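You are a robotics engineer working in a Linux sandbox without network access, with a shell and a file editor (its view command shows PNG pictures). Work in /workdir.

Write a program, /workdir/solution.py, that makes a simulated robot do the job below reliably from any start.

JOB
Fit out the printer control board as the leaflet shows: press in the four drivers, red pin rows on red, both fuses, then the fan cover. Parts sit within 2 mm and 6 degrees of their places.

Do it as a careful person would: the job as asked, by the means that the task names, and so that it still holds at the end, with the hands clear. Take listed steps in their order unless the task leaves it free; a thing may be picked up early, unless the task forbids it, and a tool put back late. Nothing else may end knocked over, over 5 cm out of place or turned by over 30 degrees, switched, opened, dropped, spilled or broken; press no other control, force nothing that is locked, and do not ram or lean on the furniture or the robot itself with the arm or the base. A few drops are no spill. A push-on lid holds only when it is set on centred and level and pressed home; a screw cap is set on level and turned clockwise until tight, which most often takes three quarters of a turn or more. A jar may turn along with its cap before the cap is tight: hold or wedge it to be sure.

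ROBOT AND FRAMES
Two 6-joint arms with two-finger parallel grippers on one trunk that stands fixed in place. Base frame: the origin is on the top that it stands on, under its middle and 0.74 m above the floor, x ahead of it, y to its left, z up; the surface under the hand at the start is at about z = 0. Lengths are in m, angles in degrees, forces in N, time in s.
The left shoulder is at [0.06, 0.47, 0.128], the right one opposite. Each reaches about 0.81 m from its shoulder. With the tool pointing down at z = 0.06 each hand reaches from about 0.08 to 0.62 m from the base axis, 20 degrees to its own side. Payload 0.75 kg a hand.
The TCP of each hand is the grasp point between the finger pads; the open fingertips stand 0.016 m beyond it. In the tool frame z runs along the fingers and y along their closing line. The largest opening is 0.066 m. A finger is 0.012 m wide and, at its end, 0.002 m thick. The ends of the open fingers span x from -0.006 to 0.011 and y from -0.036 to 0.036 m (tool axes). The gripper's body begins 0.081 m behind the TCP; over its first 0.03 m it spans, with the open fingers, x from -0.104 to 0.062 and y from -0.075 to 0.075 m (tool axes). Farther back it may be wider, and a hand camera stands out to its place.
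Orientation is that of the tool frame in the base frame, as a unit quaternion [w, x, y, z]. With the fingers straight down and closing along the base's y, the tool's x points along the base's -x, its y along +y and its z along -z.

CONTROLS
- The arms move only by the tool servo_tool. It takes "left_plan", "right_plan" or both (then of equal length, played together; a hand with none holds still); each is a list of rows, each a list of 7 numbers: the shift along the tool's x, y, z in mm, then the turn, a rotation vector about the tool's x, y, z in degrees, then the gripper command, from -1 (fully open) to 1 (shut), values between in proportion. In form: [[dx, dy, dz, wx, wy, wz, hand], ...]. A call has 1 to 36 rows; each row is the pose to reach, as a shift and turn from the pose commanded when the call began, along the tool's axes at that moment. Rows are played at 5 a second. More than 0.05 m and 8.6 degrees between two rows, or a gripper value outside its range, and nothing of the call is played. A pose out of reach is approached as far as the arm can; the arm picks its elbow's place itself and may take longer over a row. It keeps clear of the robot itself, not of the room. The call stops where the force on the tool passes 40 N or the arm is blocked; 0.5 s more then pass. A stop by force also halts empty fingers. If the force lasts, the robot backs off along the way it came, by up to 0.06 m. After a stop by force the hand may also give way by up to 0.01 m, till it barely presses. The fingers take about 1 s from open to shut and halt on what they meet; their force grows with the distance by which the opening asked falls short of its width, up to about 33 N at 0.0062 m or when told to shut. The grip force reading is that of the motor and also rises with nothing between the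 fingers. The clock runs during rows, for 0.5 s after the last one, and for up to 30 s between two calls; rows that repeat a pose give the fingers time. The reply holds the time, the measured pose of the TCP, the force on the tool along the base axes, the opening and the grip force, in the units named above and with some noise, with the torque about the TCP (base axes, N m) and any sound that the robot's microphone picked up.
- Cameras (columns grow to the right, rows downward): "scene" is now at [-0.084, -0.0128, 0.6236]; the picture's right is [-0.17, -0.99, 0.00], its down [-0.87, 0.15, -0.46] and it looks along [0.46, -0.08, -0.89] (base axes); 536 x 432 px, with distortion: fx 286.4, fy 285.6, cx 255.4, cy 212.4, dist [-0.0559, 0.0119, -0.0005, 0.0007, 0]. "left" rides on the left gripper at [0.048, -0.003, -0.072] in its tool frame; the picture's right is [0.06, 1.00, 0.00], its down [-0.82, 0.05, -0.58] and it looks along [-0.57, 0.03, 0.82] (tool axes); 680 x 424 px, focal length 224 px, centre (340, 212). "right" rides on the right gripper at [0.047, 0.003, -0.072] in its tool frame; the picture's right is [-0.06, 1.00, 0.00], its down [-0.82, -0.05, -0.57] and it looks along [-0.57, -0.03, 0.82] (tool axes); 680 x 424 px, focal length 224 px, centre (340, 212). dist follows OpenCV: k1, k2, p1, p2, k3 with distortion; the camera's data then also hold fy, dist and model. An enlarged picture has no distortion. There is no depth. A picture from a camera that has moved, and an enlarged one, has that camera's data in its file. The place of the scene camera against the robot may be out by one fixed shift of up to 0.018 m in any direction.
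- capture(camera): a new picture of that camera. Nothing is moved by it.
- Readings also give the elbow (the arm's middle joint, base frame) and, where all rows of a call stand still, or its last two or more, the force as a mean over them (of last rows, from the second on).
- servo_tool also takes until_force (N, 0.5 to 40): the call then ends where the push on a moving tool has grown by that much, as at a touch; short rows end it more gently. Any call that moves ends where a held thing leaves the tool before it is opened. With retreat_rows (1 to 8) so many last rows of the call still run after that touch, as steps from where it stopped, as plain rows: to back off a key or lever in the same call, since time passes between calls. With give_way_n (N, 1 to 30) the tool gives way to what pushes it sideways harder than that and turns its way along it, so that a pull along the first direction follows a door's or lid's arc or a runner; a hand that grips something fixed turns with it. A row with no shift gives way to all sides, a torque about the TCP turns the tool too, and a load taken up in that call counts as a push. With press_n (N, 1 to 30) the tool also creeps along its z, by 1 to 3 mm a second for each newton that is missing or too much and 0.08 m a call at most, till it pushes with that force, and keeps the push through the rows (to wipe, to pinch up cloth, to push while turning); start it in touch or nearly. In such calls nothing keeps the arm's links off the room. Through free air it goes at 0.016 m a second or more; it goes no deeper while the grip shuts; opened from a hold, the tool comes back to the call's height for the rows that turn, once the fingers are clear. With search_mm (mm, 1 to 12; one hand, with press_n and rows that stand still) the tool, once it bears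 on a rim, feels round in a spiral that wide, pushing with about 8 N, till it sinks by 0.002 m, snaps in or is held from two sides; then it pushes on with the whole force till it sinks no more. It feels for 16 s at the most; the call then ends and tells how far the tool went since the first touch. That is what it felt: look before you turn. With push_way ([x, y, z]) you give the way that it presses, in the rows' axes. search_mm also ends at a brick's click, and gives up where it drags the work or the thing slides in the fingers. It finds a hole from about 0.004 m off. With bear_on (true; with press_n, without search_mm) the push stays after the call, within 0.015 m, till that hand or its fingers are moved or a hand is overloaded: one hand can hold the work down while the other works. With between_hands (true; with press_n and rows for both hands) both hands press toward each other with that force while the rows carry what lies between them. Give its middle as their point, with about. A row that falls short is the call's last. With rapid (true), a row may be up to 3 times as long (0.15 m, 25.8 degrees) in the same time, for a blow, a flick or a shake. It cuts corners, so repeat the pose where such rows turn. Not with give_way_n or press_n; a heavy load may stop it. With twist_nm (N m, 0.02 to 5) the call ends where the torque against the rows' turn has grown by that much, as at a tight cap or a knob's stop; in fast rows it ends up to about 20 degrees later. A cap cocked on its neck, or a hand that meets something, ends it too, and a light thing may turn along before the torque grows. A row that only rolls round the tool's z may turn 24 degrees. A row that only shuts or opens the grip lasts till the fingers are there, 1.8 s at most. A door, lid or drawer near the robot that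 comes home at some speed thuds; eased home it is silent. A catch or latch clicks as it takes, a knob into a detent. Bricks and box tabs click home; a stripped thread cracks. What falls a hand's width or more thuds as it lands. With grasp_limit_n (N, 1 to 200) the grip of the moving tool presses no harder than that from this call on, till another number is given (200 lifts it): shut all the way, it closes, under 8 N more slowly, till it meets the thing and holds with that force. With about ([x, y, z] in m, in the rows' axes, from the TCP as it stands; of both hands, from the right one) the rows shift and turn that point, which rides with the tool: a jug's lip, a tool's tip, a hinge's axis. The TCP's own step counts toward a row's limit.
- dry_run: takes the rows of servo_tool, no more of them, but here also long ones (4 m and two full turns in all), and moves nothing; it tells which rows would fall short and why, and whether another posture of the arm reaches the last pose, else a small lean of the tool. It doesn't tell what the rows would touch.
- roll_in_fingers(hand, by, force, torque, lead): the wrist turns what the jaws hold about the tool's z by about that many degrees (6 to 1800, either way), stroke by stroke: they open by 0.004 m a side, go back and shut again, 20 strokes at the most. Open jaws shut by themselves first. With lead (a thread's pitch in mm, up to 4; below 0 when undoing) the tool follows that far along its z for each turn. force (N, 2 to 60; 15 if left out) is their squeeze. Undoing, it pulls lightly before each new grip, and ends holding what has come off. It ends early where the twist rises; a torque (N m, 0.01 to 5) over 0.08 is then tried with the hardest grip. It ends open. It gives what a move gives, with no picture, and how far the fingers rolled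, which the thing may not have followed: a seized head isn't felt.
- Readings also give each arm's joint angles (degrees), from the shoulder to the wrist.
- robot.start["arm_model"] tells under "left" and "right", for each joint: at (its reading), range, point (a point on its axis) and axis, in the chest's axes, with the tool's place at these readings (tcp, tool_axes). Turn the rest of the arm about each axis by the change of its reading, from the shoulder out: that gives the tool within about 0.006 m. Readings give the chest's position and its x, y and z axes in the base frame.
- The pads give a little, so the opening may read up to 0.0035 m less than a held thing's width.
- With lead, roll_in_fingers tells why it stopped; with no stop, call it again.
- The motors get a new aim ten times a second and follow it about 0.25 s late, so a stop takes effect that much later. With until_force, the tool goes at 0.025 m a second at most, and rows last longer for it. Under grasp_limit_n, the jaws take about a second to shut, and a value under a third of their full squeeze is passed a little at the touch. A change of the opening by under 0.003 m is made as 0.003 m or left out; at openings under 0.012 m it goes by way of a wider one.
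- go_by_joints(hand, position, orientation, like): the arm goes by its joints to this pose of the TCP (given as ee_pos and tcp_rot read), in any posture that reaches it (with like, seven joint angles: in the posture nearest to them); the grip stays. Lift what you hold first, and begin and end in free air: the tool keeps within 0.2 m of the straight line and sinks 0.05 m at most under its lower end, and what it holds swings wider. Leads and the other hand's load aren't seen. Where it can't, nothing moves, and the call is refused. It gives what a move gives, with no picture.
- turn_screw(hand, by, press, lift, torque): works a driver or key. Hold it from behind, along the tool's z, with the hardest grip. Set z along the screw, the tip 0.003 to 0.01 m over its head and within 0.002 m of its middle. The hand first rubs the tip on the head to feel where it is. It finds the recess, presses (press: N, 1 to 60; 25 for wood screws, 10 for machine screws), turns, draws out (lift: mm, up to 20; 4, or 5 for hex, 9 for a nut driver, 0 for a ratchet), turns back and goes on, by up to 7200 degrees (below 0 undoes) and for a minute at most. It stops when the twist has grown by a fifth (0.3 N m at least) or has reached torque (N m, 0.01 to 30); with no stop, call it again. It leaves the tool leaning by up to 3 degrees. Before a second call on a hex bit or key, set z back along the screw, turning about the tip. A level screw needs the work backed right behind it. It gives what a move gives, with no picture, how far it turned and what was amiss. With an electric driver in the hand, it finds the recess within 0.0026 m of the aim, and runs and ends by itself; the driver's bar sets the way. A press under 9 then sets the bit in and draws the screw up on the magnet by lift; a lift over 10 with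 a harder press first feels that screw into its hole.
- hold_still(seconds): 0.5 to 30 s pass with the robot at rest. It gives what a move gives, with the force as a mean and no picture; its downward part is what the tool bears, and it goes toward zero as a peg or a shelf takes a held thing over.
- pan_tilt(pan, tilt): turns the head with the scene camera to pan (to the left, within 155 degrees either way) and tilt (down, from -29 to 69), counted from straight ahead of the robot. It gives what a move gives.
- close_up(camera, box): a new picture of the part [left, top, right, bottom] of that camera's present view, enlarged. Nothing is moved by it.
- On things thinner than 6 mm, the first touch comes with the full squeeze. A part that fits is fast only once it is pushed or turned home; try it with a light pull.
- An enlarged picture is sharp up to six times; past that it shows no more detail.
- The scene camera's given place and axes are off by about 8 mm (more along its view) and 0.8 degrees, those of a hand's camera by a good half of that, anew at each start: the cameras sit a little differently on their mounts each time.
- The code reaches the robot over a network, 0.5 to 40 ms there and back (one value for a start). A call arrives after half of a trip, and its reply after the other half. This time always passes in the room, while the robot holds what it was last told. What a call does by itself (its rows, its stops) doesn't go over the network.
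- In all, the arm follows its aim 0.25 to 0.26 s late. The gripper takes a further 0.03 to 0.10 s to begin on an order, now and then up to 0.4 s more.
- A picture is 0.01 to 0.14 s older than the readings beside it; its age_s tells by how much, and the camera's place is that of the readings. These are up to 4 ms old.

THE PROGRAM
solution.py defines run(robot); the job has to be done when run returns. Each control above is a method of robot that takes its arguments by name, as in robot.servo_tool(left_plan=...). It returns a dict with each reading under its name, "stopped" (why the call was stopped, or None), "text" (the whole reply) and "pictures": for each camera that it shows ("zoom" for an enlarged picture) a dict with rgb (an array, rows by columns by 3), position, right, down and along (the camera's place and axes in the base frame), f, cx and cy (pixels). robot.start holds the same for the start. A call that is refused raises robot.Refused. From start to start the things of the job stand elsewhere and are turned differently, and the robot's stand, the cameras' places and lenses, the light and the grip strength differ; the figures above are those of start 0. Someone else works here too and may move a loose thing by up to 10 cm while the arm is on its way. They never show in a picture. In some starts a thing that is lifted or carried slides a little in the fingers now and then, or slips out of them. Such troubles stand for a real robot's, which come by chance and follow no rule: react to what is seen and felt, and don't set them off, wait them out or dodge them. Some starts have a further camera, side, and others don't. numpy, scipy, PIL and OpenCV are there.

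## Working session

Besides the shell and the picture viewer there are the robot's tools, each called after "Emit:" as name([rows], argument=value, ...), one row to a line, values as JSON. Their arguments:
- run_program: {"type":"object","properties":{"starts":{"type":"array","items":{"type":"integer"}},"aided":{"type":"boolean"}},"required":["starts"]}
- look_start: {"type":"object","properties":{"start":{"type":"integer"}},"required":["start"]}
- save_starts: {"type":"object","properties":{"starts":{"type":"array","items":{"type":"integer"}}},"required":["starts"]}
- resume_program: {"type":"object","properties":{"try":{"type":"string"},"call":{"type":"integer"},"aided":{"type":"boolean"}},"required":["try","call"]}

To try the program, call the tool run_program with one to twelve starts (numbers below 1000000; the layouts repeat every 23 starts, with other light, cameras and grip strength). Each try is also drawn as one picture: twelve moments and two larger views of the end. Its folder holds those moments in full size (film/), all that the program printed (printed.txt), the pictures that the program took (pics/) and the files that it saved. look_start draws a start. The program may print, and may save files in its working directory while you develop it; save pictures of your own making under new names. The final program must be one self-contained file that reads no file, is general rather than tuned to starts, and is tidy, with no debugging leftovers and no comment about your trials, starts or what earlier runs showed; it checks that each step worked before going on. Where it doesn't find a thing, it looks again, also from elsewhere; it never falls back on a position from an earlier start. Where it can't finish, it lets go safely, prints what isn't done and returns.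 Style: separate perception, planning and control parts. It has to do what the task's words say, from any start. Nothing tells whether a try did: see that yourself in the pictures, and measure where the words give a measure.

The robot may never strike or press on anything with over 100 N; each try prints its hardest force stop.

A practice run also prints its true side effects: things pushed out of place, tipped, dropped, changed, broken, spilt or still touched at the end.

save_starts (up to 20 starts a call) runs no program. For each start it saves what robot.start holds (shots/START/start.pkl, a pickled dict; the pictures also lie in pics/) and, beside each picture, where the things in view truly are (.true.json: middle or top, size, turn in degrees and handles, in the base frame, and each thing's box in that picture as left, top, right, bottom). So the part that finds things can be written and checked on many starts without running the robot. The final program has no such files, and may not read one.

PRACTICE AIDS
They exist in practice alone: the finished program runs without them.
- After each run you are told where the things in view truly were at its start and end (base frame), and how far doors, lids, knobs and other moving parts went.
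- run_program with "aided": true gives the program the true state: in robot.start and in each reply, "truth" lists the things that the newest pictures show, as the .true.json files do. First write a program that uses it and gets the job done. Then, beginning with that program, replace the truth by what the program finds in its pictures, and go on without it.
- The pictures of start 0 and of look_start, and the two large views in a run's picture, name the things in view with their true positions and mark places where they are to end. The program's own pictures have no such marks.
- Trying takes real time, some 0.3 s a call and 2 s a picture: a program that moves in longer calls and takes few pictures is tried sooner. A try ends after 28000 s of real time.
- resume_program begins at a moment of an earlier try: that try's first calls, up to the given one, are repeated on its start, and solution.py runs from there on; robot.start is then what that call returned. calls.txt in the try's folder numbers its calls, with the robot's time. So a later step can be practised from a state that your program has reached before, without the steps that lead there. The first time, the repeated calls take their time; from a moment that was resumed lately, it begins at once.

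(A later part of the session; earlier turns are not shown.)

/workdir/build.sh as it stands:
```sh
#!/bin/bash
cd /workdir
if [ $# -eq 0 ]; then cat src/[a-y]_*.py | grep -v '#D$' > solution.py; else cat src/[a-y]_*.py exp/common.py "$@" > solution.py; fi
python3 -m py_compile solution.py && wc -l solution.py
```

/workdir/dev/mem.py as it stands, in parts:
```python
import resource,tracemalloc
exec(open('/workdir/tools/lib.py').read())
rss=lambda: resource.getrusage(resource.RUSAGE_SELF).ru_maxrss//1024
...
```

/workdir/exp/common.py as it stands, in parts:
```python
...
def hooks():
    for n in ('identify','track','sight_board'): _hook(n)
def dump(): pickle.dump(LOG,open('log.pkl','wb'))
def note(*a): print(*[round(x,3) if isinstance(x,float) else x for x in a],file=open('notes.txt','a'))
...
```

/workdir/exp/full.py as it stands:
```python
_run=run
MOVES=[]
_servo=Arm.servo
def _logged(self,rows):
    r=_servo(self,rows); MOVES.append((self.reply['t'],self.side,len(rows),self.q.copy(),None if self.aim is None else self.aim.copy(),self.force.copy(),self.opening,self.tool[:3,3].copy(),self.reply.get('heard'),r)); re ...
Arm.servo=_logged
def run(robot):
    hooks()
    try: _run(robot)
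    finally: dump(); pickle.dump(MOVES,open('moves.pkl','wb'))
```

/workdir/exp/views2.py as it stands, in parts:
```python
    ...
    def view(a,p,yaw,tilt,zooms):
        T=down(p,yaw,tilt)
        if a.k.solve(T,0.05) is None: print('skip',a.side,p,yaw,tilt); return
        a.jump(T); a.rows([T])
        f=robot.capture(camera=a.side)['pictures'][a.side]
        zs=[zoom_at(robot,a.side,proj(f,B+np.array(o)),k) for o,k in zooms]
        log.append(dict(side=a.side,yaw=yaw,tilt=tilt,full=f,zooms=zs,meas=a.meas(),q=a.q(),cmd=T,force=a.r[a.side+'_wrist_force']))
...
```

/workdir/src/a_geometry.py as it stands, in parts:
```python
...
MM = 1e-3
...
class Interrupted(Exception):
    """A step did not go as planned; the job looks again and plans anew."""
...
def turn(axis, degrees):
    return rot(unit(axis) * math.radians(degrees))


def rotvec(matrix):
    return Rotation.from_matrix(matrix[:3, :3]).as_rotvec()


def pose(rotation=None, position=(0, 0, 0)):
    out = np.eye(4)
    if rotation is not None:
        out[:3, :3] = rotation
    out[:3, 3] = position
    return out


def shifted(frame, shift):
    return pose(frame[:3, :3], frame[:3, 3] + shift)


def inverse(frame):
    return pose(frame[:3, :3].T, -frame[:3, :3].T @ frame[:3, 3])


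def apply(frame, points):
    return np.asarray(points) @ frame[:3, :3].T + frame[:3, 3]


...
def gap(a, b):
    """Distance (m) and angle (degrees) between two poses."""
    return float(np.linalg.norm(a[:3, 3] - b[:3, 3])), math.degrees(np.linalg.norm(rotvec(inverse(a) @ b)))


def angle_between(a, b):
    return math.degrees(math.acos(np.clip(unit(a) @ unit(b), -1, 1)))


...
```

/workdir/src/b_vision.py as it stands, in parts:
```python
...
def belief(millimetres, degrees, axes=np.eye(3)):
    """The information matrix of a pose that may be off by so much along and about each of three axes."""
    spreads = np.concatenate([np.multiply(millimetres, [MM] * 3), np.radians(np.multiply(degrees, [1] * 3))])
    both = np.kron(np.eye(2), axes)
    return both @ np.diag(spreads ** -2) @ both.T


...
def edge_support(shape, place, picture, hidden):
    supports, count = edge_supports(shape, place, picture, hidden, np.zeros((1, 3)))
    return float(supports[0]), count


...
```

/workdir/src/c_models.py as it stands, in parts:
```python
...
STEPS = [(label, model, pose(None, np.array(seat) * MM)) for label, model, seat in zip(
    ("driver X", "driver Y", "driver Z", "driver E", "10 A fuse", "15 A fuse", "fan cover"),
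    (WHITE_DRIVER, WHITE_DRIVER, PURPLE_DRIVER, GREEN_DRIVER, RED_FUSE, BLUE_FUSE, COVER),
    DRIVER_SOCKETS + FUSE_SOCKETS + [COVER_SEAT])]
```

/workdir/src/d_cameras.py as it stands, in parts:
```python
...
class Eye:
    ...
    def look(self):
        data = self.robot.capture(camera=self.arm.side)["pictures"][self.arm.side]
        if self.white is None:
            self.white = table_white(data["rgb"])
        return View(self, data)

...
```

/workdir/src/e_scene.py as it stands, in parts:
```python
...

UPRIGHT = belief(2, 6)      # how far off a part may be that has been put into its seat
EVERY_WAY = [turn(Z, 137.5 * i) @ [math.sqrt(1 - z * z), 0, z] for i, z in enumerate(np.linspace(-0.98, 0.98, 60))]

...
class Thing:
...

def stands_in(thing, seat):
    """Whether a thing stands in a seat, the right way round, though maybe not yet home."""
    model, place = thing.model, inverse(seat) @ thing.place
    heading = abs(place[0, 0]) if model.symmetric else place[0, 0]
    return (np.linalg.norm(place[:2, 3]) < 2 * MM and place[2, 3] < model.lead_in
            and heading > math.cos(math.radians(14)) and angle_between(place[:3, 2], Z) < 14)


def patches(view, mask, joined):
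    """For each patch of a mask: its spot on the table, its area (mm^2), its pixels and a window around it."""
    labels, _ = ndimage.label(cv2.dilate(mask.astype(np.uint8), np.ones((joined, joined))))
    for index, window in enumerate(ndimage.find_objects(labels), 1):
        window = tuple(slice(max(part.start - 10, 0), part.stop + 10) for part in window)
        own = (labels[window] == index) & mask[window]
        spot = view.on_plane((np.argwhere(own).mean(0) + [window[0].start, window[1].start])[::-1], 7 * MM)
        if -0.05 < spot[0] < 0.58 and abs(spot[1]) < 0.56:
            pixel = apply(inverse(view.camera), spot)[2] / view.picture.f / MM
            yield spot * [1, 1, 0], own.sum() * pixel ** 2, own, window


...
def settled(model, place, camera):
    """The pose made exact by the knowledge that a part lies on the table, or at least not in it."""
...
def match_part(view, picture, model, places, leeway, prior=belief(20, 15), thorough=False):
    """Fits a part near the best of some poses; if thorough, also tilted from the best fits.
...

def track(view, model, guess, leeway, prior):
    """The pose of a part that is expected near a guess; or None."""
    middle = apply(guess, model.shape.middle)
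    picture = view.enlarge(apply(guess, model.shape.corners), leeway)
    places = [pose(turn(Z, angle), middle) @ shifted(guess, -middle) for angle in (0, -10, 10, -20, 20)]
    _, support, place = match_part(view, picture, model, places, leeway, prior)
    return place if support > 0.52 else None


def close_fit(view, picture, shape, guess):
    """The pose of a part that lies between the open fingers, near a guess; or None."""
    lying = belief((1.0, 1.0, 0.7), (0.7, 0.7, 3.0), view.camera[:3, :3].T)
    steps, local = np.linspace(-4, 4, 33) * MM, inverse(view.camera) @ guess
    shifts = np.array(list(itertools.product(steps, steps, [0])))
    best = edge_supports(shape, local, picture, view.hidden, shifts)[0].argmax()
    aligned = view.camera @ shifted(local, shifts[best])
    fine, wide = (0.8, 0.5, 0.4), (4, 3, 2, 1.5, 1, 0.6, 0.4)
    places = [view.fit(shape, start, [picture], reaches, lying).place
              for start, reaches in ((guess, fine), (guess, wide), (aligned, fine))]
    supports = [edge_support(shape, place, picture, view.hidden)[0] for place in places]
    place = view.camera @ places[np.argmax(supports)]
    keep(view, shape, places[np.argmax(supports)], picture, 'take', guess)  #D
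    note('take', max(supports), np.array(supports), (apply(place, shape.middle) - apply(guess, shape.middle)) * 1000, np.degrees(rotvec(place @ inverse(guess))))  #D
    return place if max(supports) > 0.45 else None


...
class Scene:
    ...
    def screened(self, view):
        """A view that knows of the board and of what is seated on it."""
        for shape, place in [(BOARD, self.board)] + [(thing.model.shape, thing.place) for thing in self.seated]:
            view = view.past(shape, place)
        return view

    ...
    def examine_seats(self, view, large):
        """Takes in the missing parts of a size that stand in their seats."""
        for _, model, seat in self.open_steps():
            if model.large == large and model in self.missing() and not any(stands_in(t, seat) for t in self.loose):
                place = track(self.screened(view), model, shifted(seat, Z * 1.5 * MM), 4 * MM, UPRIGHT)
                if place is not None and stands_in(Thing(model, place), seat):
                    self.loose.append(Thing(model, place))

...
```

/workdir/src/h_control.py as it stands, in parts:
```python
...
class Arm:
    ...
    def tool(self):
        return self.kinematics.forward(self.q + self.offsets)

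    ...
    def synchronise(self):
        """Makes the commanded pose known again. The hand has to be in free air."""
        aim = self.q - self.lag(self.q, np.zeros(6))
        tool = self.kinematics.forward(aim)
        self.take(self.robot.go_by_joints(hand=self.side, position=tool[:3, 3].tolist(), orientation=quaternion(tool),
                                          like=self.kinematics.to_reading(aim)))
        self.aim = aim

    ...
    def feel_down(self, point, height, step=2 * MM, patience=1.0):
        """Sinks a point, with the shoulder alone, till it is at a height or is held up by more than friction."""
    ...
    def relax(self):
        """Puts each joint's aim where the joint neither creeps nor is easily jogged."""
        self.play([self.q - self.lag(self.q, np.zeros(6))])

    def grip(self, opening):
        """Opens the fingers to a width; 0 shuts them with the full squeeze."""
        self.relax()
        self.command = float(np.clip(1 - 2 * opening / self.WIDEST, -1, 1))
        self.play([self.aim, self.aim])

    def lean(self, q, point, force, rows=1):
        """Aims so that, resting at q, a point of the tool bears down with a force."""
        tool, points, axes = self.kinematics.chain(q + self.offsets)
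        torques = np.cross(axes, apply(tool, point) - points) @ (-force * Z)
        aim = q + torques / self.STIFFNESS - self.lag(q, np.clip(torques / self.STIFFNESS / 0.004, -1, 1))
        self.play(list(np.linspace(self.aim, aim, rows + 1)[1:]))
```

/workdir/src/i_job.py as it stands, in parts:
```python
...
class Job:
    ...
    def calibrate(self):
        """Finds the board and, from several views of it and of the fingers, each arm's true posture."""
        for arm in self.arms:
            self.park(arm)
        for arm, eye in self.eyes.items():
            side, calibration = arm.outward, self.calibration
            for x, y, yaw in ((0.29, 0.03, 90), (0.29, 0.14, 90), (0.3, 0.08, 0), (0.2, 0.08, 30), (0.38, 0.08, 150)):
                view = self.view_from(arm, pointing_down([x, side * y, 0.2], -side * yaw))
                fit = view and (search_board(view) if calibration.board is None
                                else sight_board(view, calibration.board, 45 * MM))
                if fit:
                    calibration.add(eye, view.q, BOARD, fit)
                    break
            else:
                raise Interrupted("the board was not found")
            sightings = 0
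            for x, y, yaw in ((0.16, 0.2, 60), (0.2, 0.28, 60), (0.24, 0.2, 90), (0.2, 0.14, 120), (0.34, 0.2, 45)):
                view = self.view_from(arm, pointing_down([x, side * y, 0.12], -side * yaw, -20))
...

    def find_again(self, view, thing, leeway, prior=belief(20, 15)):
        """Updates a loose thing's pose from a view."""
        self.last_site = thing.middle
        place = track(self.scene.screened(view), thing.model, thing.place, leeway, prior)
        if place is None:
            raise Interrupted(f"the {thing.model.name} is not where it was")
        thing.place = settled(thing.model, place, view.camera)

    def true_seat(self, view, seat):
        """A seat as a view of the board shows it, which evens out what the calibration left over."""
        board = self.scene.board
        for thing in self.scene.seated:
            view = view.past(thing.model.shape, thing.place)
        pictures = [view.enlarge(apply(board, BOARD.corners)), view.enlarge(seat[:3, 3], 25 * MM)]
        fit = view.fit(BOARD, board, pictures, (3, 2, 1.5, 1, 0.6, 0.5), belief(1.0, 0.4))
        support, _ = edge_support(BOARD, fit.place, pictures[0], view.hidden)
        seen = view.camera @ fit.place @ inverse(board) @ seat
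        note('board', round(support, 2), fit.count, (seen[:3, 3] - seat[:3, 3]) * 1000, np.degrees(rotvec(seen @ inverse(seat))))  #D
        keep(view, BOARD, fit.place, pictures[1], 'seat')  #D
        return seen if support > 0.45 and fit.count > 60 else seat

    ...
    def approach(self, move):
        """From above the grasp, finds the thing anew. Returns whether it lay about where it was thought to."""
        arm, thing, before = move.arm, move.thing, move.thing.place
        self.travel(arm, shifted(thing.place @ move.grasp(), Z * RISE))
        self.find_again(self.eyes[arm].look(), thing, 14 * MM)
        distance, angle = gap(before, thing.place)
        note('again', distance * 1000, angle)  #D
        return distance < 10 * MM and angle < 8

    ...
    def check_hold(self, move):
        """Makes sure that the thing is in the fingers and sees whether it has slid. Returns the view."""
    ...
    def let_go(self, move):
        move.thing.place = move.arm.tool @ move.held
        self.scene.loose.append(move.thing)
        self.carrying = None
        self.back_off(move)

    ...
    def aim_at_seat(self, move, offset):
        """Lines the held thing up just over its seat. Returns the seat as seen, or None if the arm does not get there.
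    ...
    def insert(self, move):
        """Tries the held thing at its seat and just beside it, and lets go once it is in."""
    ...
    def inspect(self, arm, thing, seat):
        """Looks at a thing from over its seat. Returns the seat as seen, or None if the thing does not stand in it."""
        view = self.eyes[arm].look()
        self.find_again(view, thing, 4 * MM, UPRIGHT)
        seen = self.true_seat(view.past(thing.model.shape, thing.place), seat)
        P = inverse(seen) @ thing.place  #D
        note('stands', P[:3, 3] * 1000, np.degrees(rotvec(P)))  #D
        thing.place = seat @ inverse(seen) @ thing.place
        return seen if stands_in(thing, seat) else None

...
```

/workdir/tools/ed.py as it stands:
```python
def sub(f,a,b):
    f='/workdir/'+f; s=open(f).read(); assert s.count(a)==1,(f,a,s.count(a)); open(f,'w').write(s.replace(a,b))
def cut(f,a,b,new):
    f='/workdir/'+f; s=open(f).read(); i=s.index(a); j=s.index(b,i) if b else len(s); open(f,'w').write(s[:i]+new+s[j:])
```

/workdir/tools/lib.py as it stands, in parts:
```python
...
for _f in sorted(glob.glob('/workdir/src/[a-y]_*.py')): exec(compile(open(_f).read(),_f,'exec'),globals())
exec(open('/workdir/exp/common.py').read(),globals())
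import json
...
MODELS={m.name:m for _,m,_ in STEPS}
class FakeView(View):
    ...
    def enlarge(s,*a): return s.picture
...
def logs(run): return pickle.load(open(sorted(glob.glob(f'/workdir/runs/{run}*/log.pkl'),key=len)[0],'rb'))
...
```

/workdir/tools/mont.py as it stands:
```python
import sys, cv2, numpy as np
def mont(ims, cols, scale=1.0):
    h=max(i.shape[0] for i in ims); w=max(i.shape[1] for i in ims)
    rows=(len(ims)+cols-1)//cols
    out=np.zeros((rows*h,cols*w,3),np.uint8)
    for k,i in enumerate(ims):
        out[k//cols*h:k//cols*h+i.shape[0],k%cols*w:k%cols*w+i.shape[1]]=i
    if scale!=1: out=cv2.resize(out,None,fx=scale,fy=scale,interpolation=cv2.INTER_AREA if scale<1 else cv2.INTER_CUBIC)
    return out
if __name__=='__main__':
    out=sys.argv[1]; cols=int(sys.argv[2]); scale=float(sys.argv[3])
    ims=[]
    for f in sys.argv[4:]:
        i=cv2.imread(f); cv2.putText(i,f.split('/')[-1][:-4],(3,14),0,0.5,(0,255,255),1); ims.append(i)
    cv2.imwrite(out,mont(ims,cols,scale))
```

View /workdir/v/a.png

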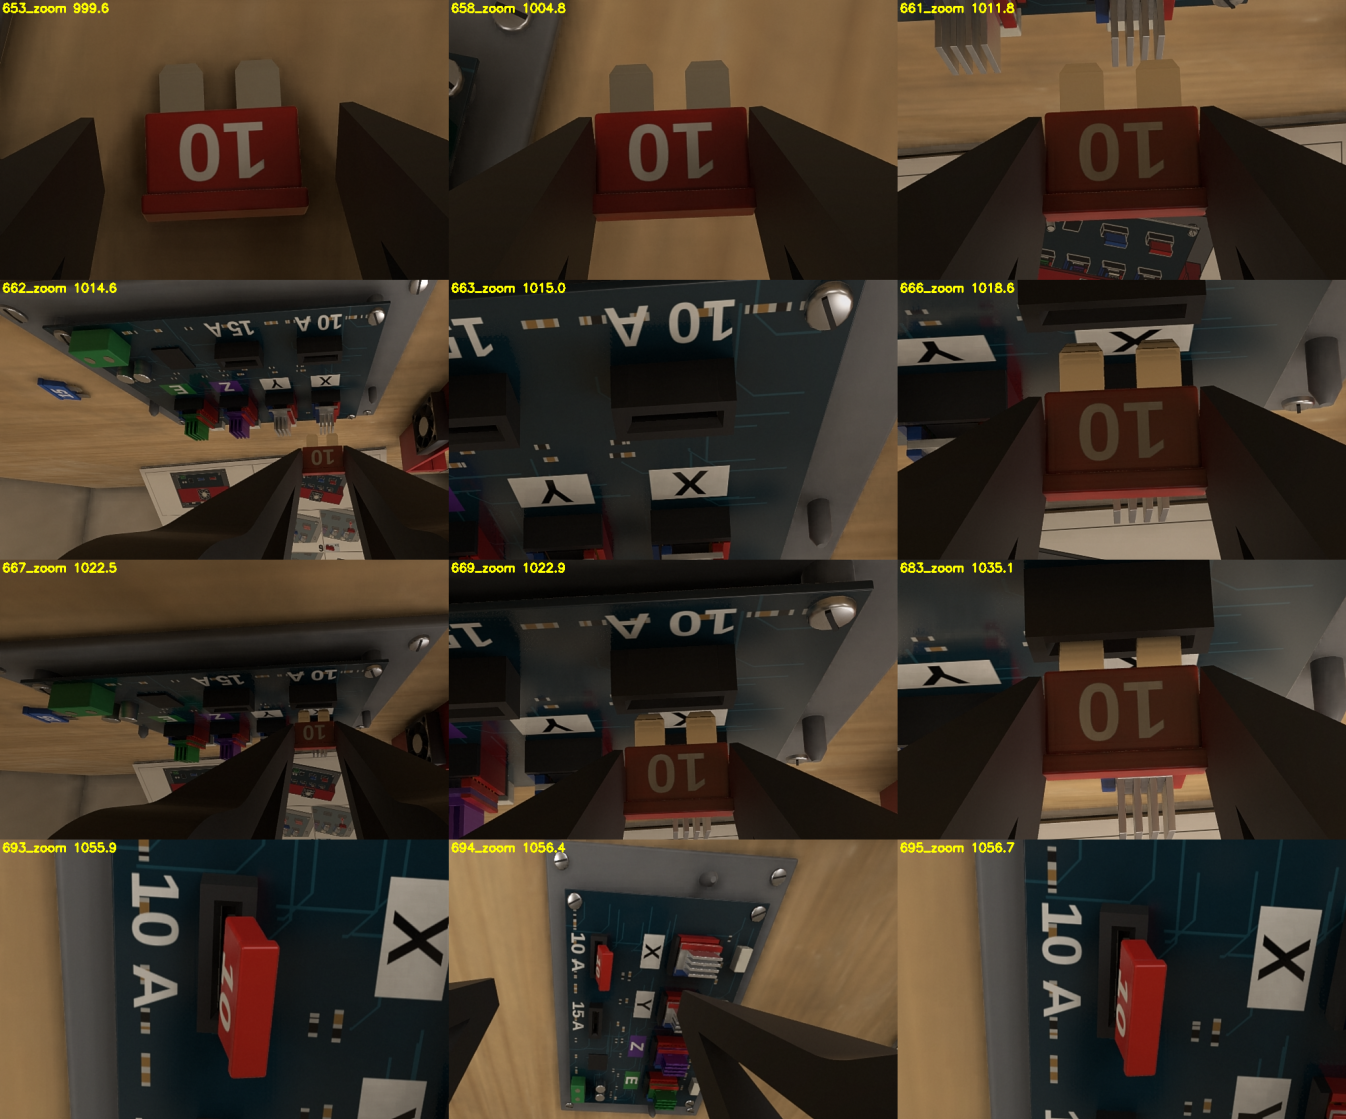

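```bash
cd /workdir; cat > tools/pick.py <<'E'
import sys,glob,os,cv2
sys.path.insert(0,'/workdir/tools')
from mont import mont
ims=[]
for spec in sys.argv[1:]:
    run,ts=spec.split('@'); d='/workdir/runs/'+run
    F=sorted((f for f in glob.glob(d+'/pics/*.png') if '/000_' not in f),key=lambda f:int(os.path.basename(f).split('_')[0]))
    C=[l.split() for l in open(d+'/calls.txt')]; C=[w for w in C if w[3] in ('capture','close_up')]
    for t in ts.split(','):
        w,f=[(w,f) for w,f in zip(C,F) if float(w[1])>=float(t) and 'zoom' in f][0]
        i=cv2.imread(f); cv2.putText(i,run[9:]+' '+w[1],(3,24),0,0.9,(0,255,255),2); ims.append(i)
cv2.imwrite('/workdir/v/a.png',mont(ims,4,0.5))
E
python3 tools/pick.py 051_start102@1090,1114,1125,1135,2633 051_start107@1030,1076,1090,1230 051_start110@1120,1142,1152,1530,1552 051_start111@1160,1226
```

```text
(no output)
```

View /workdir/v/a.png

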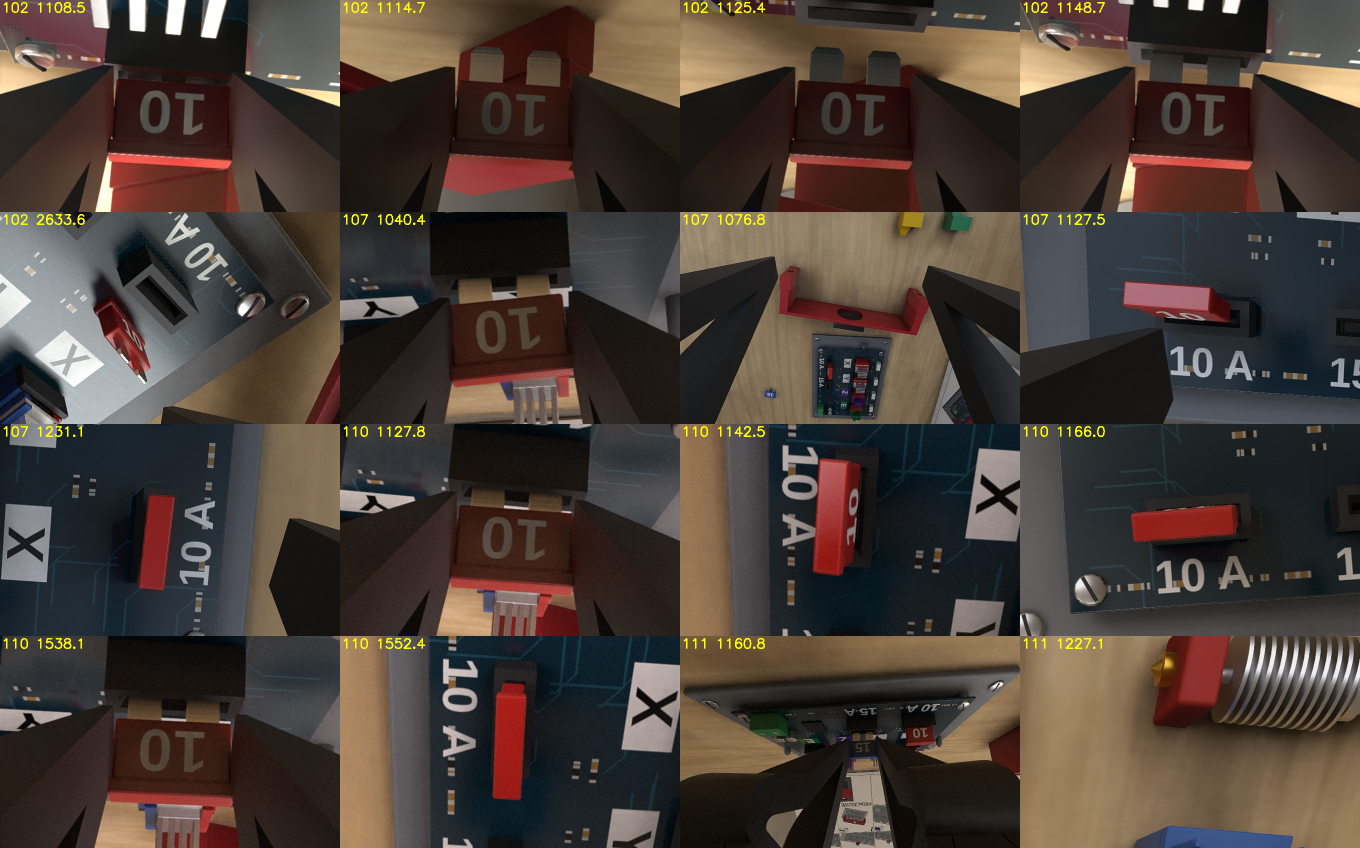

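```bash
cd /workdir; cat > /tmp/e5.py <<'E'
exec(open('/workdir/tools/ed.py').read())
S='src/e_scene.py'; J='src/i_job.py'
cut(S,'def stands_in(thing, seat):','def patches(','''def stands_in(thing, seat):
    """Whether a thing stands in a seat, the right way round, though maybe not yet home; a slender one may lean."""
    model, place = thing.model, inverse(seat) @ thing.place
    heading = abs(place[1, 1]) if model.symmetric else place[1, 1]
    beside = np.linalg.norm((place[:3, 3] - place[2, 3] * place[:3, 2])[:2])
    return (beside < 2 * MM and place[2, 3] < model.lead_in and heading > math.cos(math.radians(14))
            and angle_between(place[:3, 2], Z) < (33 if model.slender else 14))


''')
cut(S,'def track(view, model, guess, leeway, prior):','def close_fit(','''def track(view, model, guess, leeway):
    """The pose of a part that is expected near a guess; or None."""
    middle = apply(guess, model.shape.middle)
    picture = view.enlarge(apply(guess, model.shape.corners), leeway)
    places = [pose(turn(Z, angle), middle) @ shifted(guess, -middle) for angle in (0, -10, 10, -20, 20)]
    _, support, place = match_part(view, picture, model, places, leeway)
    return place if support > 0.52 else None


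def sight_in_seat(view, model, seat):
    """The pose of a part that is expected in a seat; or None."""
    picture = view.enlarge(apply(seat, model.shape.corners), 6 * MM)
    turns = ([turn(Y, lean) for lean in range(-24, 25, 6)] if model.slender
             else [turn(Z, yaw) for yaw in (0, -10, 10)])
    places = [seat @ pose(rotation) @ pose(None, Z * 2 * MM) for rotation in turns]
    _, support, place = match_part(view, picture, model, places, (2 if model.slender else 4) * MM, belief(2, 6))
    return place if support > 0.52 else None


''')
sub(S,'''UPRIGHT = belief(2, 6)      # how far off a part may be that has been put into its seat
''','')
sub(S,"place = track(self.screened(view), model, shifted(seat, Z * 1.5 * MM), 4 * MM, UPRIGHT)","place = sight_in_seat(self.screened(view), model, seat)")
cut(J,"    def find_again(self","    def true_seat",'''    def find_again(self, view, thing, seat=None):
        """Updates the pose of a loose thing, which may stand in a seat, from a view."""
        self.last_site, view, model = thing.middle, self.scene.screened(view), thing.model
        place = track(view, model, thing.place, 14 * MM) if seat is None else sight_in_seat(view, model, seat)
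        if place is None:
            raise Interrupted(f"the {model.name} is not where it was")
        thing.place = settled(model, place, view.camera)

''')
sub(J,"self.find_again(self.eyes[arm].look(), thing, 14 * MM)","self.find_again(self.eyes[arm].look(), thing)")
sub(J,"self.find_again(view, thing, 4 * MM, UPRIGHT)","self.find_again(view, thing, seat)")
sub('exp/common.py',"('identify','track','sight_board')","('identify','track','sight_board','sight_in_seat')")
E
python3 /tmp/e5.py; cat > dev/seat1.py <<'E'
exec(open('/workdir/tools/lib.py').read())
out=[]
for run in sys.argv[1:]:
    sc=None
    for e in logs(run):
        if e['name']=='sight_board' : continue
        if e['name']=='track' and len(e['args'])>2 and abs(e['args'][2]-0.004)<1e-6:
            m=MODELS[e['args'][0]]; v=FakeView(e)
            board=[v.tool@T for n,T in e['held'] if n=='board'][0]
            seat=min((board@s for _,mm,s in STEPS if mm is m),key=lambda s:np.linalg.norm(s[:3,3]-e['args'][1][:3,3]))
            p=sight_in_seat(v,m,seat)
            f=lambda p: 'None' if p is None else f"{(inverse(seat)@p)[:3,3]*1000} tilt {math.degrees(math.asin((inverse(seat)@p)[0,2])):.0f} s{edge_support(m.shape,inverse(v.camera)@p,v.picture,v.hidden)[0]:.2f} {stands_in(Thing(m,p),seat)}"
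            if m.slender or p is None or not stands_in(Thing(m,p),seat): print(run[-2:],m.name[:3],round(e['t']),f(e['result']),'|',f(p))
E
(python3 dev/seat1.py 049_start28 049_start24 049_start25 > /tmp/a.txt & python3 dev/seat1.py 049_start33 049_start30 > /tmp/b.txt; wait); cat /tmp/a.txt /tmp/b.txt
```

```text
28 red 863 [-0.54 -0.52  1.82] tilt 1 s0.73 True | [-0.73 -0.45  1.7 ] tilt 4 s0.74 True
28 red 888 [-0.96 -0.01  1.12] tilt 0 s0.89 True | [-1.08 -0.05  1.54] tilt 0 s0.89 True
28 red 907 [-0.91  0.46 -0.16] tilt -1 s0.92 True | [-0.97  0.41 -0.05] tilt -1 s0.92 True
28 blu 966 [-4.68 -1.04  1.15] tilt -0 s0.56 False | [-1.32 -0.38  1.21] tilt -17 s0.65 True
28 blu 1073 [0.38 0.69 2.53] tilt 3 s0.78 True | [0.23 0.65 2.71] tilt 4 s0.80 True
28 blu 1099 [-1.06 -0.03  0.82] tilt 0 s0.89 True | [-1.01  0.04  0.62] tilt 1 s0.89 True
28 blu 1117 [-0.82 -0.19  0.65] tilt -1 s0.90 True | [-0.78 -0.18  0.48] tilt -1 s0.90 True
24 red 879 [-0.19  0.03  2.62] tilt -3 s0.82 True | [-0.22  0.02  2.65] tilt -3 s0.82 True
24 red 904 [-1.21 -0.09  1.93] tilt 1 s0.81 True | [-1.03  0.03  1.22] tilt 1 s0.92 True
24 red 923 [-1.22  0.33  0.87] tilt -0 s0.84 True | [-1.11  0.19  0.37] tilt 0 s0.84 True
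24 blu 994 [-0.28 -0.16  2.24] tilt 0 s0.83 True | [-0.29 -0.17  2.27] tilt 0 s0.83 True
24 blu 1019 [-1.   -0.09  1.1 ] tilt -1 s0.92 True | [-0.85 -0.07  0.57] tilt -1 s0.92 True
24 blu 1039 [-1.03 -0.03  0.16] tilt -1 s0.91 True | [-0.97 -0.08 -0.06] tilt -0 s0.91 True
25 red 761 [-0.03  0.08  2.83] tilt 1 s0.88 True | [-0.02  0.07  2.9 ] tilt 1 s0.88 True
25 red 786 [-1.72 -0.    0.92] tilt 1 s0.90 True | [-1.6   0.06  0.58] tilt 1 s0.90 True
25 red 806 [-1.33 -0.16  0.08] tilt -1 s0.90 True | [-1.33 -0.22  0.09] tilt -1 s0.90 True
25 blu 910 [-0.46 -0.5   2.38] tilt -0 s0.85 True | [-0.04 -0.4   1.94] tilt -3 s0.85 True
25 blu 936 [-1.12  0.12  1.2 ] tilt 0 s0.84 True | [-0.94 -0.18  0.54] tilt 0 s0.90 True
25 blu 954 [-1.05  0.14  0.68] tilt -1 s0.89 True | [-0.93 -0.04  0.28] tilt -1 s0.92 True
33 red 926 [ 0.13 -0.65  2.49] tilt -1 s0.87 True | [ 0.09 -0.41  3.48] tilt -2 s0.85 True
33 red 951 [ 0.33 -0.46  1.8 ] tilt -3 s0.80 True | [ 0.25 -0.9   1.55] tilt -3 s0.80 True
33 red 970 [ 0.18 -0.23  0.72] tilt -1 s0.82 True | [ 0.14 -0.62  0.55] tilt -1 s0.83 True
33 blu 1033 [ 0.29 -0.32  2.28] tilt 2 s0.82 True | [ 0.24 -0.26  2.12] tilt 2 s0.83 True
33 blu 1058 [-0.95 -0.65  1.65] tilt 0 s0.85 True | [-0.9  -0.59  1.43] tilt 0 s0.85 True
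33 blu 1076 [-1.01 -0.28  1.39] tilt -1 s0.85 True | [-0.82 -0.52  0.65] tilt -1 s0.86 True
30 red 933 [-0.48  0.42  2.8 ] tilt -1 s0.73 True | [-0.21  0.4   2.65] tilt -4 s0.73 True
30 red 961 [ 0.23 -0.71  1.3 ] tilt -0 s0.74 True | [ 0.16 -1.24  0.92] tilt -1 s0.75 True
30 red 984 [-0.04 -0.36  1.07] tilt -0 s0.79 True | [-0.07 -0.85  0.91] tilt -1 s0.80 True
30 blu 1084 [-1.57 -0.37  2.33] tilt -7 s0.83 True | [-1.57 -0.45  2.52] tilt -7 s0.83 True
30 blu 1110 [-0.62  0.24  1.21] tilt -2 s0.68 True | [-1.13  0.12  0.72] tilt 1 s0.90 True
30 blu 1129 [-1.12  0.52  0.79] tilt -1 s0.84 True | [-1.    0.39  0.35] tilt -1 s0.84 True
```

```bash
cd /workdir; cat > exp/fuse.py <<'E'
def _truth(robot,side,name):
    r=robot.capture(camera=side)
    t=[x for x in r['truth'] if name in x['name'] and 'blade' in x['name']]
    return (np.array(t[0]['centre'])*1000,t[0]['tilt']) if t else (None,None)
_rng=np.random.default_rng(int(time.time()*1000)%100000)
def _insert(self,move):
    arm,thing,model=move.arm,move.thing,move.thing.model
    for n in range(12):
        offset=np.array([_rng.uniform(-1,1),0])*MM
        seat,snaps=self.aim_at_seat(move,offset),arm.snaps
        if seat is not None:
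            st=lambda s: apply(inverse(s)@arm.tool,move.foot)*1000+Z*6.5
            arm.feel_down(move.foot,seat[2,3]-model.lead_in+model.catch-1*MM,1.5*MM,1.2)
            K=[st(seat)]; plan=[(3,),(3,5),(3,5,7),(3,5,7,9)][_rng.integers(4)]; q=arm.q
            for f in plan:
                if K[-1][2]>5.8 and f>5: break
                arm.lean(arm.q,move.foot,f); K.append(st(seat))
            h0=move.held; seen=self.true_seat(self.check_hold(move),move.end)
            V=st(seen); R=np.degrees(rotvec(inverse(seen)@arm.tool@move.held))
            line=f"X off {offset[0]*1000:.1f} F{plan[len(K)-2]} kin {np.array(K)[:,2]} x{K[-1][0]:.1f} vis {V} rot {R} slid {gap(h0,move.held)[0]*1000:.1f}/{gap(h0,move.held)[1]:.0f} snap {arm.snaps>snaps} held {_truth(arm.robot,arm.side,model.colour)}"
            if V[2]<5.2:
                arm.grip(move.grasps.opening); a=_truth(arm.robot,arm.side,model.colour); arm.robot.hold_still(seconds=15); b=_truth(arm.robot,arm.side,model.colour)
                note(line,'->',a,b,arm.reply['t'])
                if arm.snaps>snaps or b[1] is None or b[1]>9 or n==11:
                    thing.snapped=arm.snaps>snaps
                    self.let_go(move); thing.place=shifted(move.end,Z*2*MM); return
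                arm.grip(0)
            else: note(line)
        arm.relax(); arm.line(shifted(arm.tool,Z*30*MM),5*MM)
        if seat is None: arm.synchronise()
    raise Interrupted('no go')
Job.insert=_insert
STEPS[:]=STEPS[4:6]
TROUBLES=2
E
./build.sh exp/full.py exp/fuse.py; grep -n "STEPS" src/*.py | cut -c1-120
```

```text
2326 solution.py
src/c_models.py:167:STEPS = [(label, model, pose(None, np.array(seat) * MM)) for label, model, seat in zip(
src/e_scene.py:310:        steps = [(label, model, self.board @ seat) for label, model, seat in STEPS]
src/e_scene.py:323:        models = [model for _, model, _ in STEPS]
src/i_job.py:457:        return self.scene.open_steps() if self.scene else STEPS
src/i_job.py:461:        fewest, actions, troubles = len(STEPS), 0, 0
```

Emit:
run_program(starts=[109,102,107,110,111,28], aided=true)

```text
start 109: the program ran to its end; ended at 435 s after 413 calls; force stops 0; side effects: none; picture: runs/052_start109/film.png
truly, at the start (base frame, m): white motor driver middle [0.44, -0.105, 0.008], turned -72.0 degrees; purple motor driver middle [0.432, -0.032, 0.008], turned -136.0 degrees; green motor driver middle [0.308, -0.265, 0.008], turned 13.0 degrees; blue blade fuse middle [0.314, -0.165, 0.002], turned -23.0 degrees; fan cover middle [0.358, 0.131, 0.024], turned 1.0 degrees; yellow air duct middle [0.364, 0.231, 0.011], turned -90.0 degrees; green air duct middle [0.42, 0.241, 0.011], turned -90.0 degrees; fan shroud middle [0.39, 0.31, 0.023], turned -90.0 degrees; fuse holder middle [0.235, -0.198, 0.006], turned -90.0 degrees; carriage front plate middle [0.27, 0.325, 0.014], turned -90.0 degrees; hot end middle [0.403, 0.375, 0.011], turned -90.0 degrees; control board leaflet middle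 [0.602, -0.09, 0.133], turned -83.0 degrees; hot end clamp middle [0.425, 0.44, 0.013], turned -90.0 degrees; carriage back plate middle [0.31, 0.515, 0.027], turned -90.0 degrees; hot end fan middle [0.425, 0.515, 0.005], turned -90.0 degrees; print head leaflet middle [0.619, 0.515, 0.133], turned -90.0 degrees
truly, at the end (base frame, m): white motor driver middle [0.44, -0.105, 0.008], turned -72.0 degrees; purple motor driver middle [0.432, -0.032, 0.008], turned -136.0 degrees; green motor driver middle [0.308, -0.265, 0.008], turned 13.0 degrees; red blade fuse middle [0.276, 0.015, 0.022], turned 90.0 degrees; blue blade fuse middle [0.276, -0.025, 0.022], turned 90.0 degrees; fan cover middle [0.358, 0.131, 0.024], turned 1.0 degrees; carriage front plate middle [0.27, 0.325, 0.014], turned -90.0 degrees; carriage back plate middle [0.31, 0.515, 0.027], turned -90.0 degrees; hot end middle [0.403, 0.375, 0.011], turned -90.0 degrees; fan shroud middle [0.39, 0.31, 0.023], turned -90.0 degrees; hot end fan middle [0.425, 0.515, 0.005], turned -90.0 degrees; green air duct middle [0.42, 0.241, 0.011], turned -90.0 degrees; fan guard middle [0.425, 0.587, 0.004], turned -90.0 degrees; fuse holder middle [0.235, -0.198, 0.006], turned -90.0 degrees; print head leaflet middle [0.619, 0.515, 0.133], turned -90.0 degrees
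All parts are pressed home.

start 102: the program ran to its end; ended at 349 s after 350 calls; force stops 3, the hardest at 59 N; side effects: fuse red is still touched; picture: runs/052_start102/film.png
truly, at the start (base frame, m): white motor driver middle [0.442, -0.047, 0.008], turned -154.0 degrees; white motor driver middle [0.091, -0.104, 0.008], turned -89.0 degrees; purple motor driver middle [0.432, -0.178, 0.008], turned -142.0 degrees; green motor driver middle [0.423, -0.25, 0.008], turned 101.0 degrees; red blade fuse middle [0.342, -0.147, 0.002], turned -28.0 degrees; blue blade fuse middle [0.265, -0.316, 0.002], turned 152.0 degrees; fan cover middle [0.248, 0.071, 0.029], turned 48.0 degrees; yellow air duct middle [0.364, 0.231, 0.011], turned -90.0 degrees; green air duct middle [0.42, 0.241, 0.011], turned -90.0 degrees; control board leaflet middle [0.598, -0.039, 0.133], turned -88.0 degrees; fuse holder middle [0.235, -0.198, 0.006], turned -90.0 degrees; fan shroud middle [0.39, 0.31, 0.023], turned -90.0 degrees; carriage front plate middle [0.27, 0.325, 0.014], turned -90.0 degrees; hot end middle [0.403, 0.375, 0.011], turned -90.0 degrees; hot end clamp middle [0.425, 0.44, 0.013], turned -90.0 degrees
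truly, at the end (base frame, m): white motor driver middle [0.442, -0.047, 0.008], turned -154.0 degrees; white motor driver middle [0.091, -0.104, 0.008], turned -89.0 degrees; purple motor driver middle [0.432, -0.178, 0.008], turned -142.0 degrees; green motor driver middle [0.423, -0.25, 0.008], turned 101.0 degrees; red blade fuse middle [0.264, 0.419, 0.192], turned 90.0 degrees; blue blade fuse middle [0.265, -0.316, 0.002], turned 152.0 degrees; fan cover middle [0.247, 0.093, 0.029], turned 53.0 degrees; wheel spacer middle [0.217, 0.449, 0.005], turned 90.0 degrees; carriage front plate middle [0.27, 0.325, 0.014], turned -90.0 degrees; wheel spacer middle [0.217, 0.493, 0.005], turned 90.0 degrees; carriage back plate middle [0.31, 0.515, 0.027], turned -90.0 degrees; hot end middle [0.403, 0.375, 0.011], turned -90.0 degrees; wheel spacer middle [0.217, 0.537, 0.005], turned 90.0 degrees; hot end clamp middle [0.425, 0.44, 0.013], turned -90.0 degrees; fan shroud middle [0.39, 0.31, 0.023], turned -90.0 degrees; wheel spacer middle [0.217, 0.581, 0.005], turned 90.0 degrees
Looking again: the red fuse has slid too far in the fingers
Looking again: the left arm stopped: stopped in row 6 (left hand): the force on the tool passed its limit at 57 N (the readings are from after the stop); the commanded pose is now the measured one
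Looking again: the left arm stopped: stopped in row 6 (left hand): the force on the tool passed its limit at 52 N (the readings are from after the stop); the commanded pose is now the measured one
While withdrawing: the left arm stopped: stopped in row 6 (left hand): the force on the tool passed its limit at 59 N (the readings are from after the stop); the commanded pose is now the measured one
Not done: 10 A fuse, 15 A fuse

start 107: the program ran to its end; ended at 431 s after 378 calls; force stops 0; side effects: none; picture: runs/052_start107/film.png
truly, at the start (base frame, m): white motor driver middle [0.085, -0.079, 0.008], turned -68.0 degrees; white motor driver middle [0.189, 0.098, 0.008], turned 112.0 degrees; purple motor driver middle [0.431, 0.014, 0.008], turned -170.0 degrees; green motor driver middle [0.238, -0.263, 0.008], turned -72.0 degrees; red blade fuse middle [0.328, -0.175, 0.002], turned -99.0 degrees; blue blade fuse middle [0.174, -0.014, 0.002], turned -10.0 degrees; fan cover middle [0.304, 0.179, 0.024], turned -7.0 degrees; yellow air duct middle [0.364, 0.281, 0.011], turned -90.0 degrees; green air duct middle [0.42, 0.291, 0.011], turned -90.0 degrees; fuse holder middle [0.235, -0.148, 0.006], turned -90.0 degrees; fan shroud middle [0.39, 0.36, 0.023], turned -90.0 degrees; control board leaflet middle [0.578, -0.083, 0.133], turned -87.0 degrees; carriage front plate middle [0.27, 0.375, 0.014], turned -90.0 degrees; hot end middle [0.403, 0.425, 0.011], turned -90.0 degrees; hot end clamp middle [0.425, 0.49, 0.013], turned -90.0 degrees; wheel spacer middle [0.217, 0.499, 0.005], turned 90.0 degrees
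truly, at the end (base frame, m): white motor driver middle [0.085, -0.079, 0.008], turned -68.0 degrees; white motor driver middle [0.189, 0.098, 0.008], turned 112.0 degrees; purple motor driver middle [0.431, 0.014, 0.008], turned -170.0 degrees; green motor driver middle [0.238, -0.263, 0.008], turned -72.0 degrees; red blade fuse middle [0.276, 0.065, 0.022], turned 90.0 degrees; blue blade fuse middle [0.276, 0.025, 0.022], turned 90.0 degrees; fan cover middle [0.304, 0.179, 0.024], turned -7.0 degrees; carriage front plate middle [0.27, 0.375, 0.014], turned -90.0 degrees; wheel spacer middle [0.217, 0.499, 0.005], turned 90.0 degrees; fan shroud middle [0.39, 0.36, 0.023], turned -90.0 degrees; hot end middle [0.403, 0.425, 0.011], turned -90.0 degrees; wheel spacer middle [0.217, 0.543, 0.005], turned 90.0 degrees; carriage back plate middle [0.31, 0.565, 0.027], turned -90.0 degrees; yellow air duct middle [0.364, 0.281, 0.011], turned -90.0 degrees; hot end clamp middle [0.425, 0.49, 0.013], turned -90.0 degrees; wheel spacer middle [0.217, 0.587, 0.005], turned 90.0 degrees
Looking again: the red fuse is not where it was
All parts are pressed home.

start 110: the program ran to its end; ended at 360 s after 327 calls; force stops 0; side effects: none; picture: runs/052_start110/film.png
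truly, at the start (base frame, m): white motor driver middle [0.452, -0.094, 0.008], turned 179.0 degrees; white motor driver middle [0.069, -0.205, 0.008], turned 129.0 degrees; purple motor driver middle [0.294, -0.184, 0.008], turned -83.0 degrees; green motor driver middle [0.419, -0.194, 0.008], turned 43.0 degrees; red blade fuse middle [0.113, -0.11, 0.002], turned -113.0 degrees; blue blade fuse middle [0.223, -0.342, 0.002], turned 151.0 degrees; fan cover middle [0.362, 0.084, 0.024], turned 149.0 degrees; fuse holder middle [0.235, -0.198, 0.006], turned -90.0 degrees; yellow air duct middle [0.364, 0.231, 0.011], turned -90.0 degrees; green air duct middle [0.42, 0.241, 0.011], turned -90.0 degrees; fan shroud middle [0.39, 0.31, 0.023], turned -90.0 degrees; carriage front plate middle [0.27, 0.325, 0.014], turned -90.0 degrees; control board leaflet middle [0.615, -0.031, 0.133], turned -89.0 degrees; hot end middle [0.403, 0.375, 0.011], turned -90.0 degrees
truly, at the end (base frame, m): white motor driver middle [0.452, -0.094, 0.008], turned 179.0 degrees; white motor driver middle [0.069, -0.205, 0.008], turned 129.0 degrees; purple motor driver middle [0.294, -0.184, 0.008], turned -83.0 degrees; green motor driver middle [0.419, -0.194, 0.008], turned 43.0 degrees; red blade fuse middle [0.276, 0.015, 0.022], turned 90.0 degrees; blue blade fuse middle [0.276, -0.025, 0.022], turned 90.0 degrees; fan cover middle [0.362, 0.084, 0.024], turned 149.0 degrees; wheel spacer middle [0.217, 0.449, 0.005], turned 90.0 degrees; carriage front plate middle [0.27, 0.325, 0.014], turned -90.0 degrees; wheel spacer middle [0.217, 0.493, 0.005], turned 90.0 degrees; carriage back plate middle [0.31, 0.515, 0.027], turned -90.0 degrees; wheel spacer middle [0.217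, 0.537, 0.005], turned 90.0 degrees; hot end middle [0.403, 0.375, 0.011], turned -90.0 degrees; hot end clamp middle [0.425, 0.44, 0.013], turned -90.0 degrees; fan shroud middle [0.39, 0.31, 0.023], turned -90.0 degrees; wheel spacer middle [0.217, 0.581, 0.005], turned 90.0 degrees
All parts are pressed home.

start 111: the program ran to its end; ended at 504 s after 468 calls; force stops 0; side effects: none; picture: runs/052_start111/film.png
truly, at the start (base frame, m): white motor driver middle [0.132, -0.199, 0.008], turned -67.0 degrees; white motor driver middle [0.173, -0.03, 0.008], turned 116.0 degrees; purple motor driver middle [0.174, -0.144, 0.008], turned -20.0 degrees; green motor driver middle [0.314, -0.216, 0.008], turned -86.0 degrees; red blade fuse middle [0.181, 0.056, 0.002], turned 63.0 degrees; blue blade fuse middle [0.19, -0.185, 0.002], turned -36.0 degrees; fan cover middle [0.369, 0.153, 0.024], turned 9.0 degrees; yellow air duct middle [0.364, 0.231, 0.011], turned -90.0 degrees; green air duct middle [0.42, 0.241, 0.011], turned -90.0 degrees; fuse holder middle [0.235, -0.198, 0.006], turned -90.0 degrees; control board leaflet middle [0.619, -0.03, 0.133], turned -90.0 degrees; fan shroud middle [0.39, 0.31, 0.023], turned -90.0 degrees; carriage front plate middle [0.27, 0.325, 0.014], turned -90.0 degrees; hot end middle [0.403, 0.375, 0.011], turned -90.0 degrees; hot end clamp middle [0.425, 0.44, 0.013], turned -90.0 degrees
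truly, at the end (base frame, m): white motor driver middle [0.132, -0.199, 0.008], turned -67.0 degrees; white motor driver middle [0.173, -0.03, 0.008], turned 116.0 degrees; purple motor driver middle [0.174, -0.144, 0.008], turned -20.0 degrees; green motor driver middle [0.314, -0.216, 0.008], turned -86.0 degrees; red blade fuse middle [0.276, 0.015, 0.022], turned 90.0 degrees; blue blade fuse middle [0.276, -0.025, 0.022], turned 90.0 degrees; fan cover middle [0.369, 0.153, 0.024], turned 9.0 degrees; carriage front plate middle [0.27, 0.325, 0.014], turned -90.0 degrees; carriage back plate middle [0.31, 0.515, 0.027], turned -90.0 degrees; hot end middle [0.403, 0.375, 0.011], turned -90.0 degrees; hot end clamp middle [0.425, 0.44, 0.013], turned -90.0 degrees; fan shroud middle [0.39, 0.31, 0.023], turned -90.0 degrees; hot end fan middle [0.425, 0.515, 0.005], turned -90.0 degrees; yellow air duct middle [0.364, 0.231, 0.011], turned -90.0 degrees; fuse holder middle [0.235, -0.198, 0.006], turned -90.0 degrees; fan guard middle [0.425, 0.587, 0.004], turned -90.0 degrees
Looking again: the right arm stopped: stopped in row 1 (right hand): the held thing left the tool; the commanded pose is now the measured one
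All parts are pressed home.

start 28: the program ran to its end; ended at 626 s after 614 calls; force stops 0; side effects: none; picture: runs/052_start28/film.png
truly, at the start (base frame, m): white motor driver middle [0.324, -0.235, 0.008], turned 152.0 degrees; white motor driver middle [0.396, -0.139, 0.008], turned 142.0 degrees; purple motor driver middle [0.162, 0.047, 0.008], turned -117.0 degrees; green motor driver middle [0.229, -0.022, 0.008], turned 49.0 degrees; red blade fuse middle [0.061, -0.13, 0.002], turned 177.0 degrees; blue blade fuse middle [0.389, -0.299, 0.002], turned 4.0 degrees; fan cover middle [0.411, 0.067, 0.024], turned 130.0 degrees; yellow air duct middle [0.364, 0.231, 0.011], turned -90.0 degrees; green air duct middle [0.42, 0.241, 0.011], turned -90.0 degrees; fan shroud middle [0.39, 0.31, 0.023], turned -90.0 degrees; fuse holder middle [0.235, -0.198, 0.006], turned -90.0 degrees; carriage front plate middle [0.27, 0.325, 0.014], turned -90.0 degrees; control board leaflet middle [0.61, 0.004, 0.133], turned -91.0 degrees; hot end middle [0.403, 0.375, 0.011], turned -90.0 degrees; hot end clamp middle [0.425, 0.44, 0.013], turned -90.0 degrees
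truly, at the end (base frame, m): white motor driver middle [0.324, -0.235, 0.008], turned 152.0 degrees; white motor driver middle [0.396, -0.139, 0.008], turned 142.0 degrees; purple motor driver middle [0.162, 0.047, 0.008], turned -117.0 degrees; green motor driver middle [0.229, -0.022, 0.008], turned 49.0 degrees; red blade fuse middle [0.276, 0.015, 0.022], turned 90.0 degrees; blue blade fuse middle [0.276, -0.025, 0.022], turned 90.0 degrees; fan cover middle [0.411, 0.067, 0.024], turned 130.0 degrees; wheel spacer middle [0.217, 0.449, 0.005], turned 90.0 degrees; wheel spacer middle [0.217, 0.493, 0.005], turned 90.0 degrees; carriage front plate middle [0.27, 0.325, 0.014], turned -90.0 degrees; carriage back plate middle [0.31, 0.515, 0.027], turned -90.0 degrees; wheel spacer middle [0.217, 0.537, 0.005], turned 90.0 degrees; hot end middle [0.403, 0.375, 0.011], turned -90.0 degrees; hot end clamp middle [0.425, 0.44, 0.013], turned -90.0 degrees; fan shroud middle [0.39, 0.31, 0.023], turned -90.0 degrees; wheel spacer middle [0.217, 0.581, 0.005], turned 90.0 degrees
Looking again: the red fuse is not where it was
Looking again: the left arm stopped: stopped in row 1 (left hand): the held thing left the tool; the commanded pose is now the measured one
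Looking again: the right arm stopped: stopped in row 1 (right hand): the held thing left the tool; the commanded pose is now the measured one
All parts are pressed home.
```

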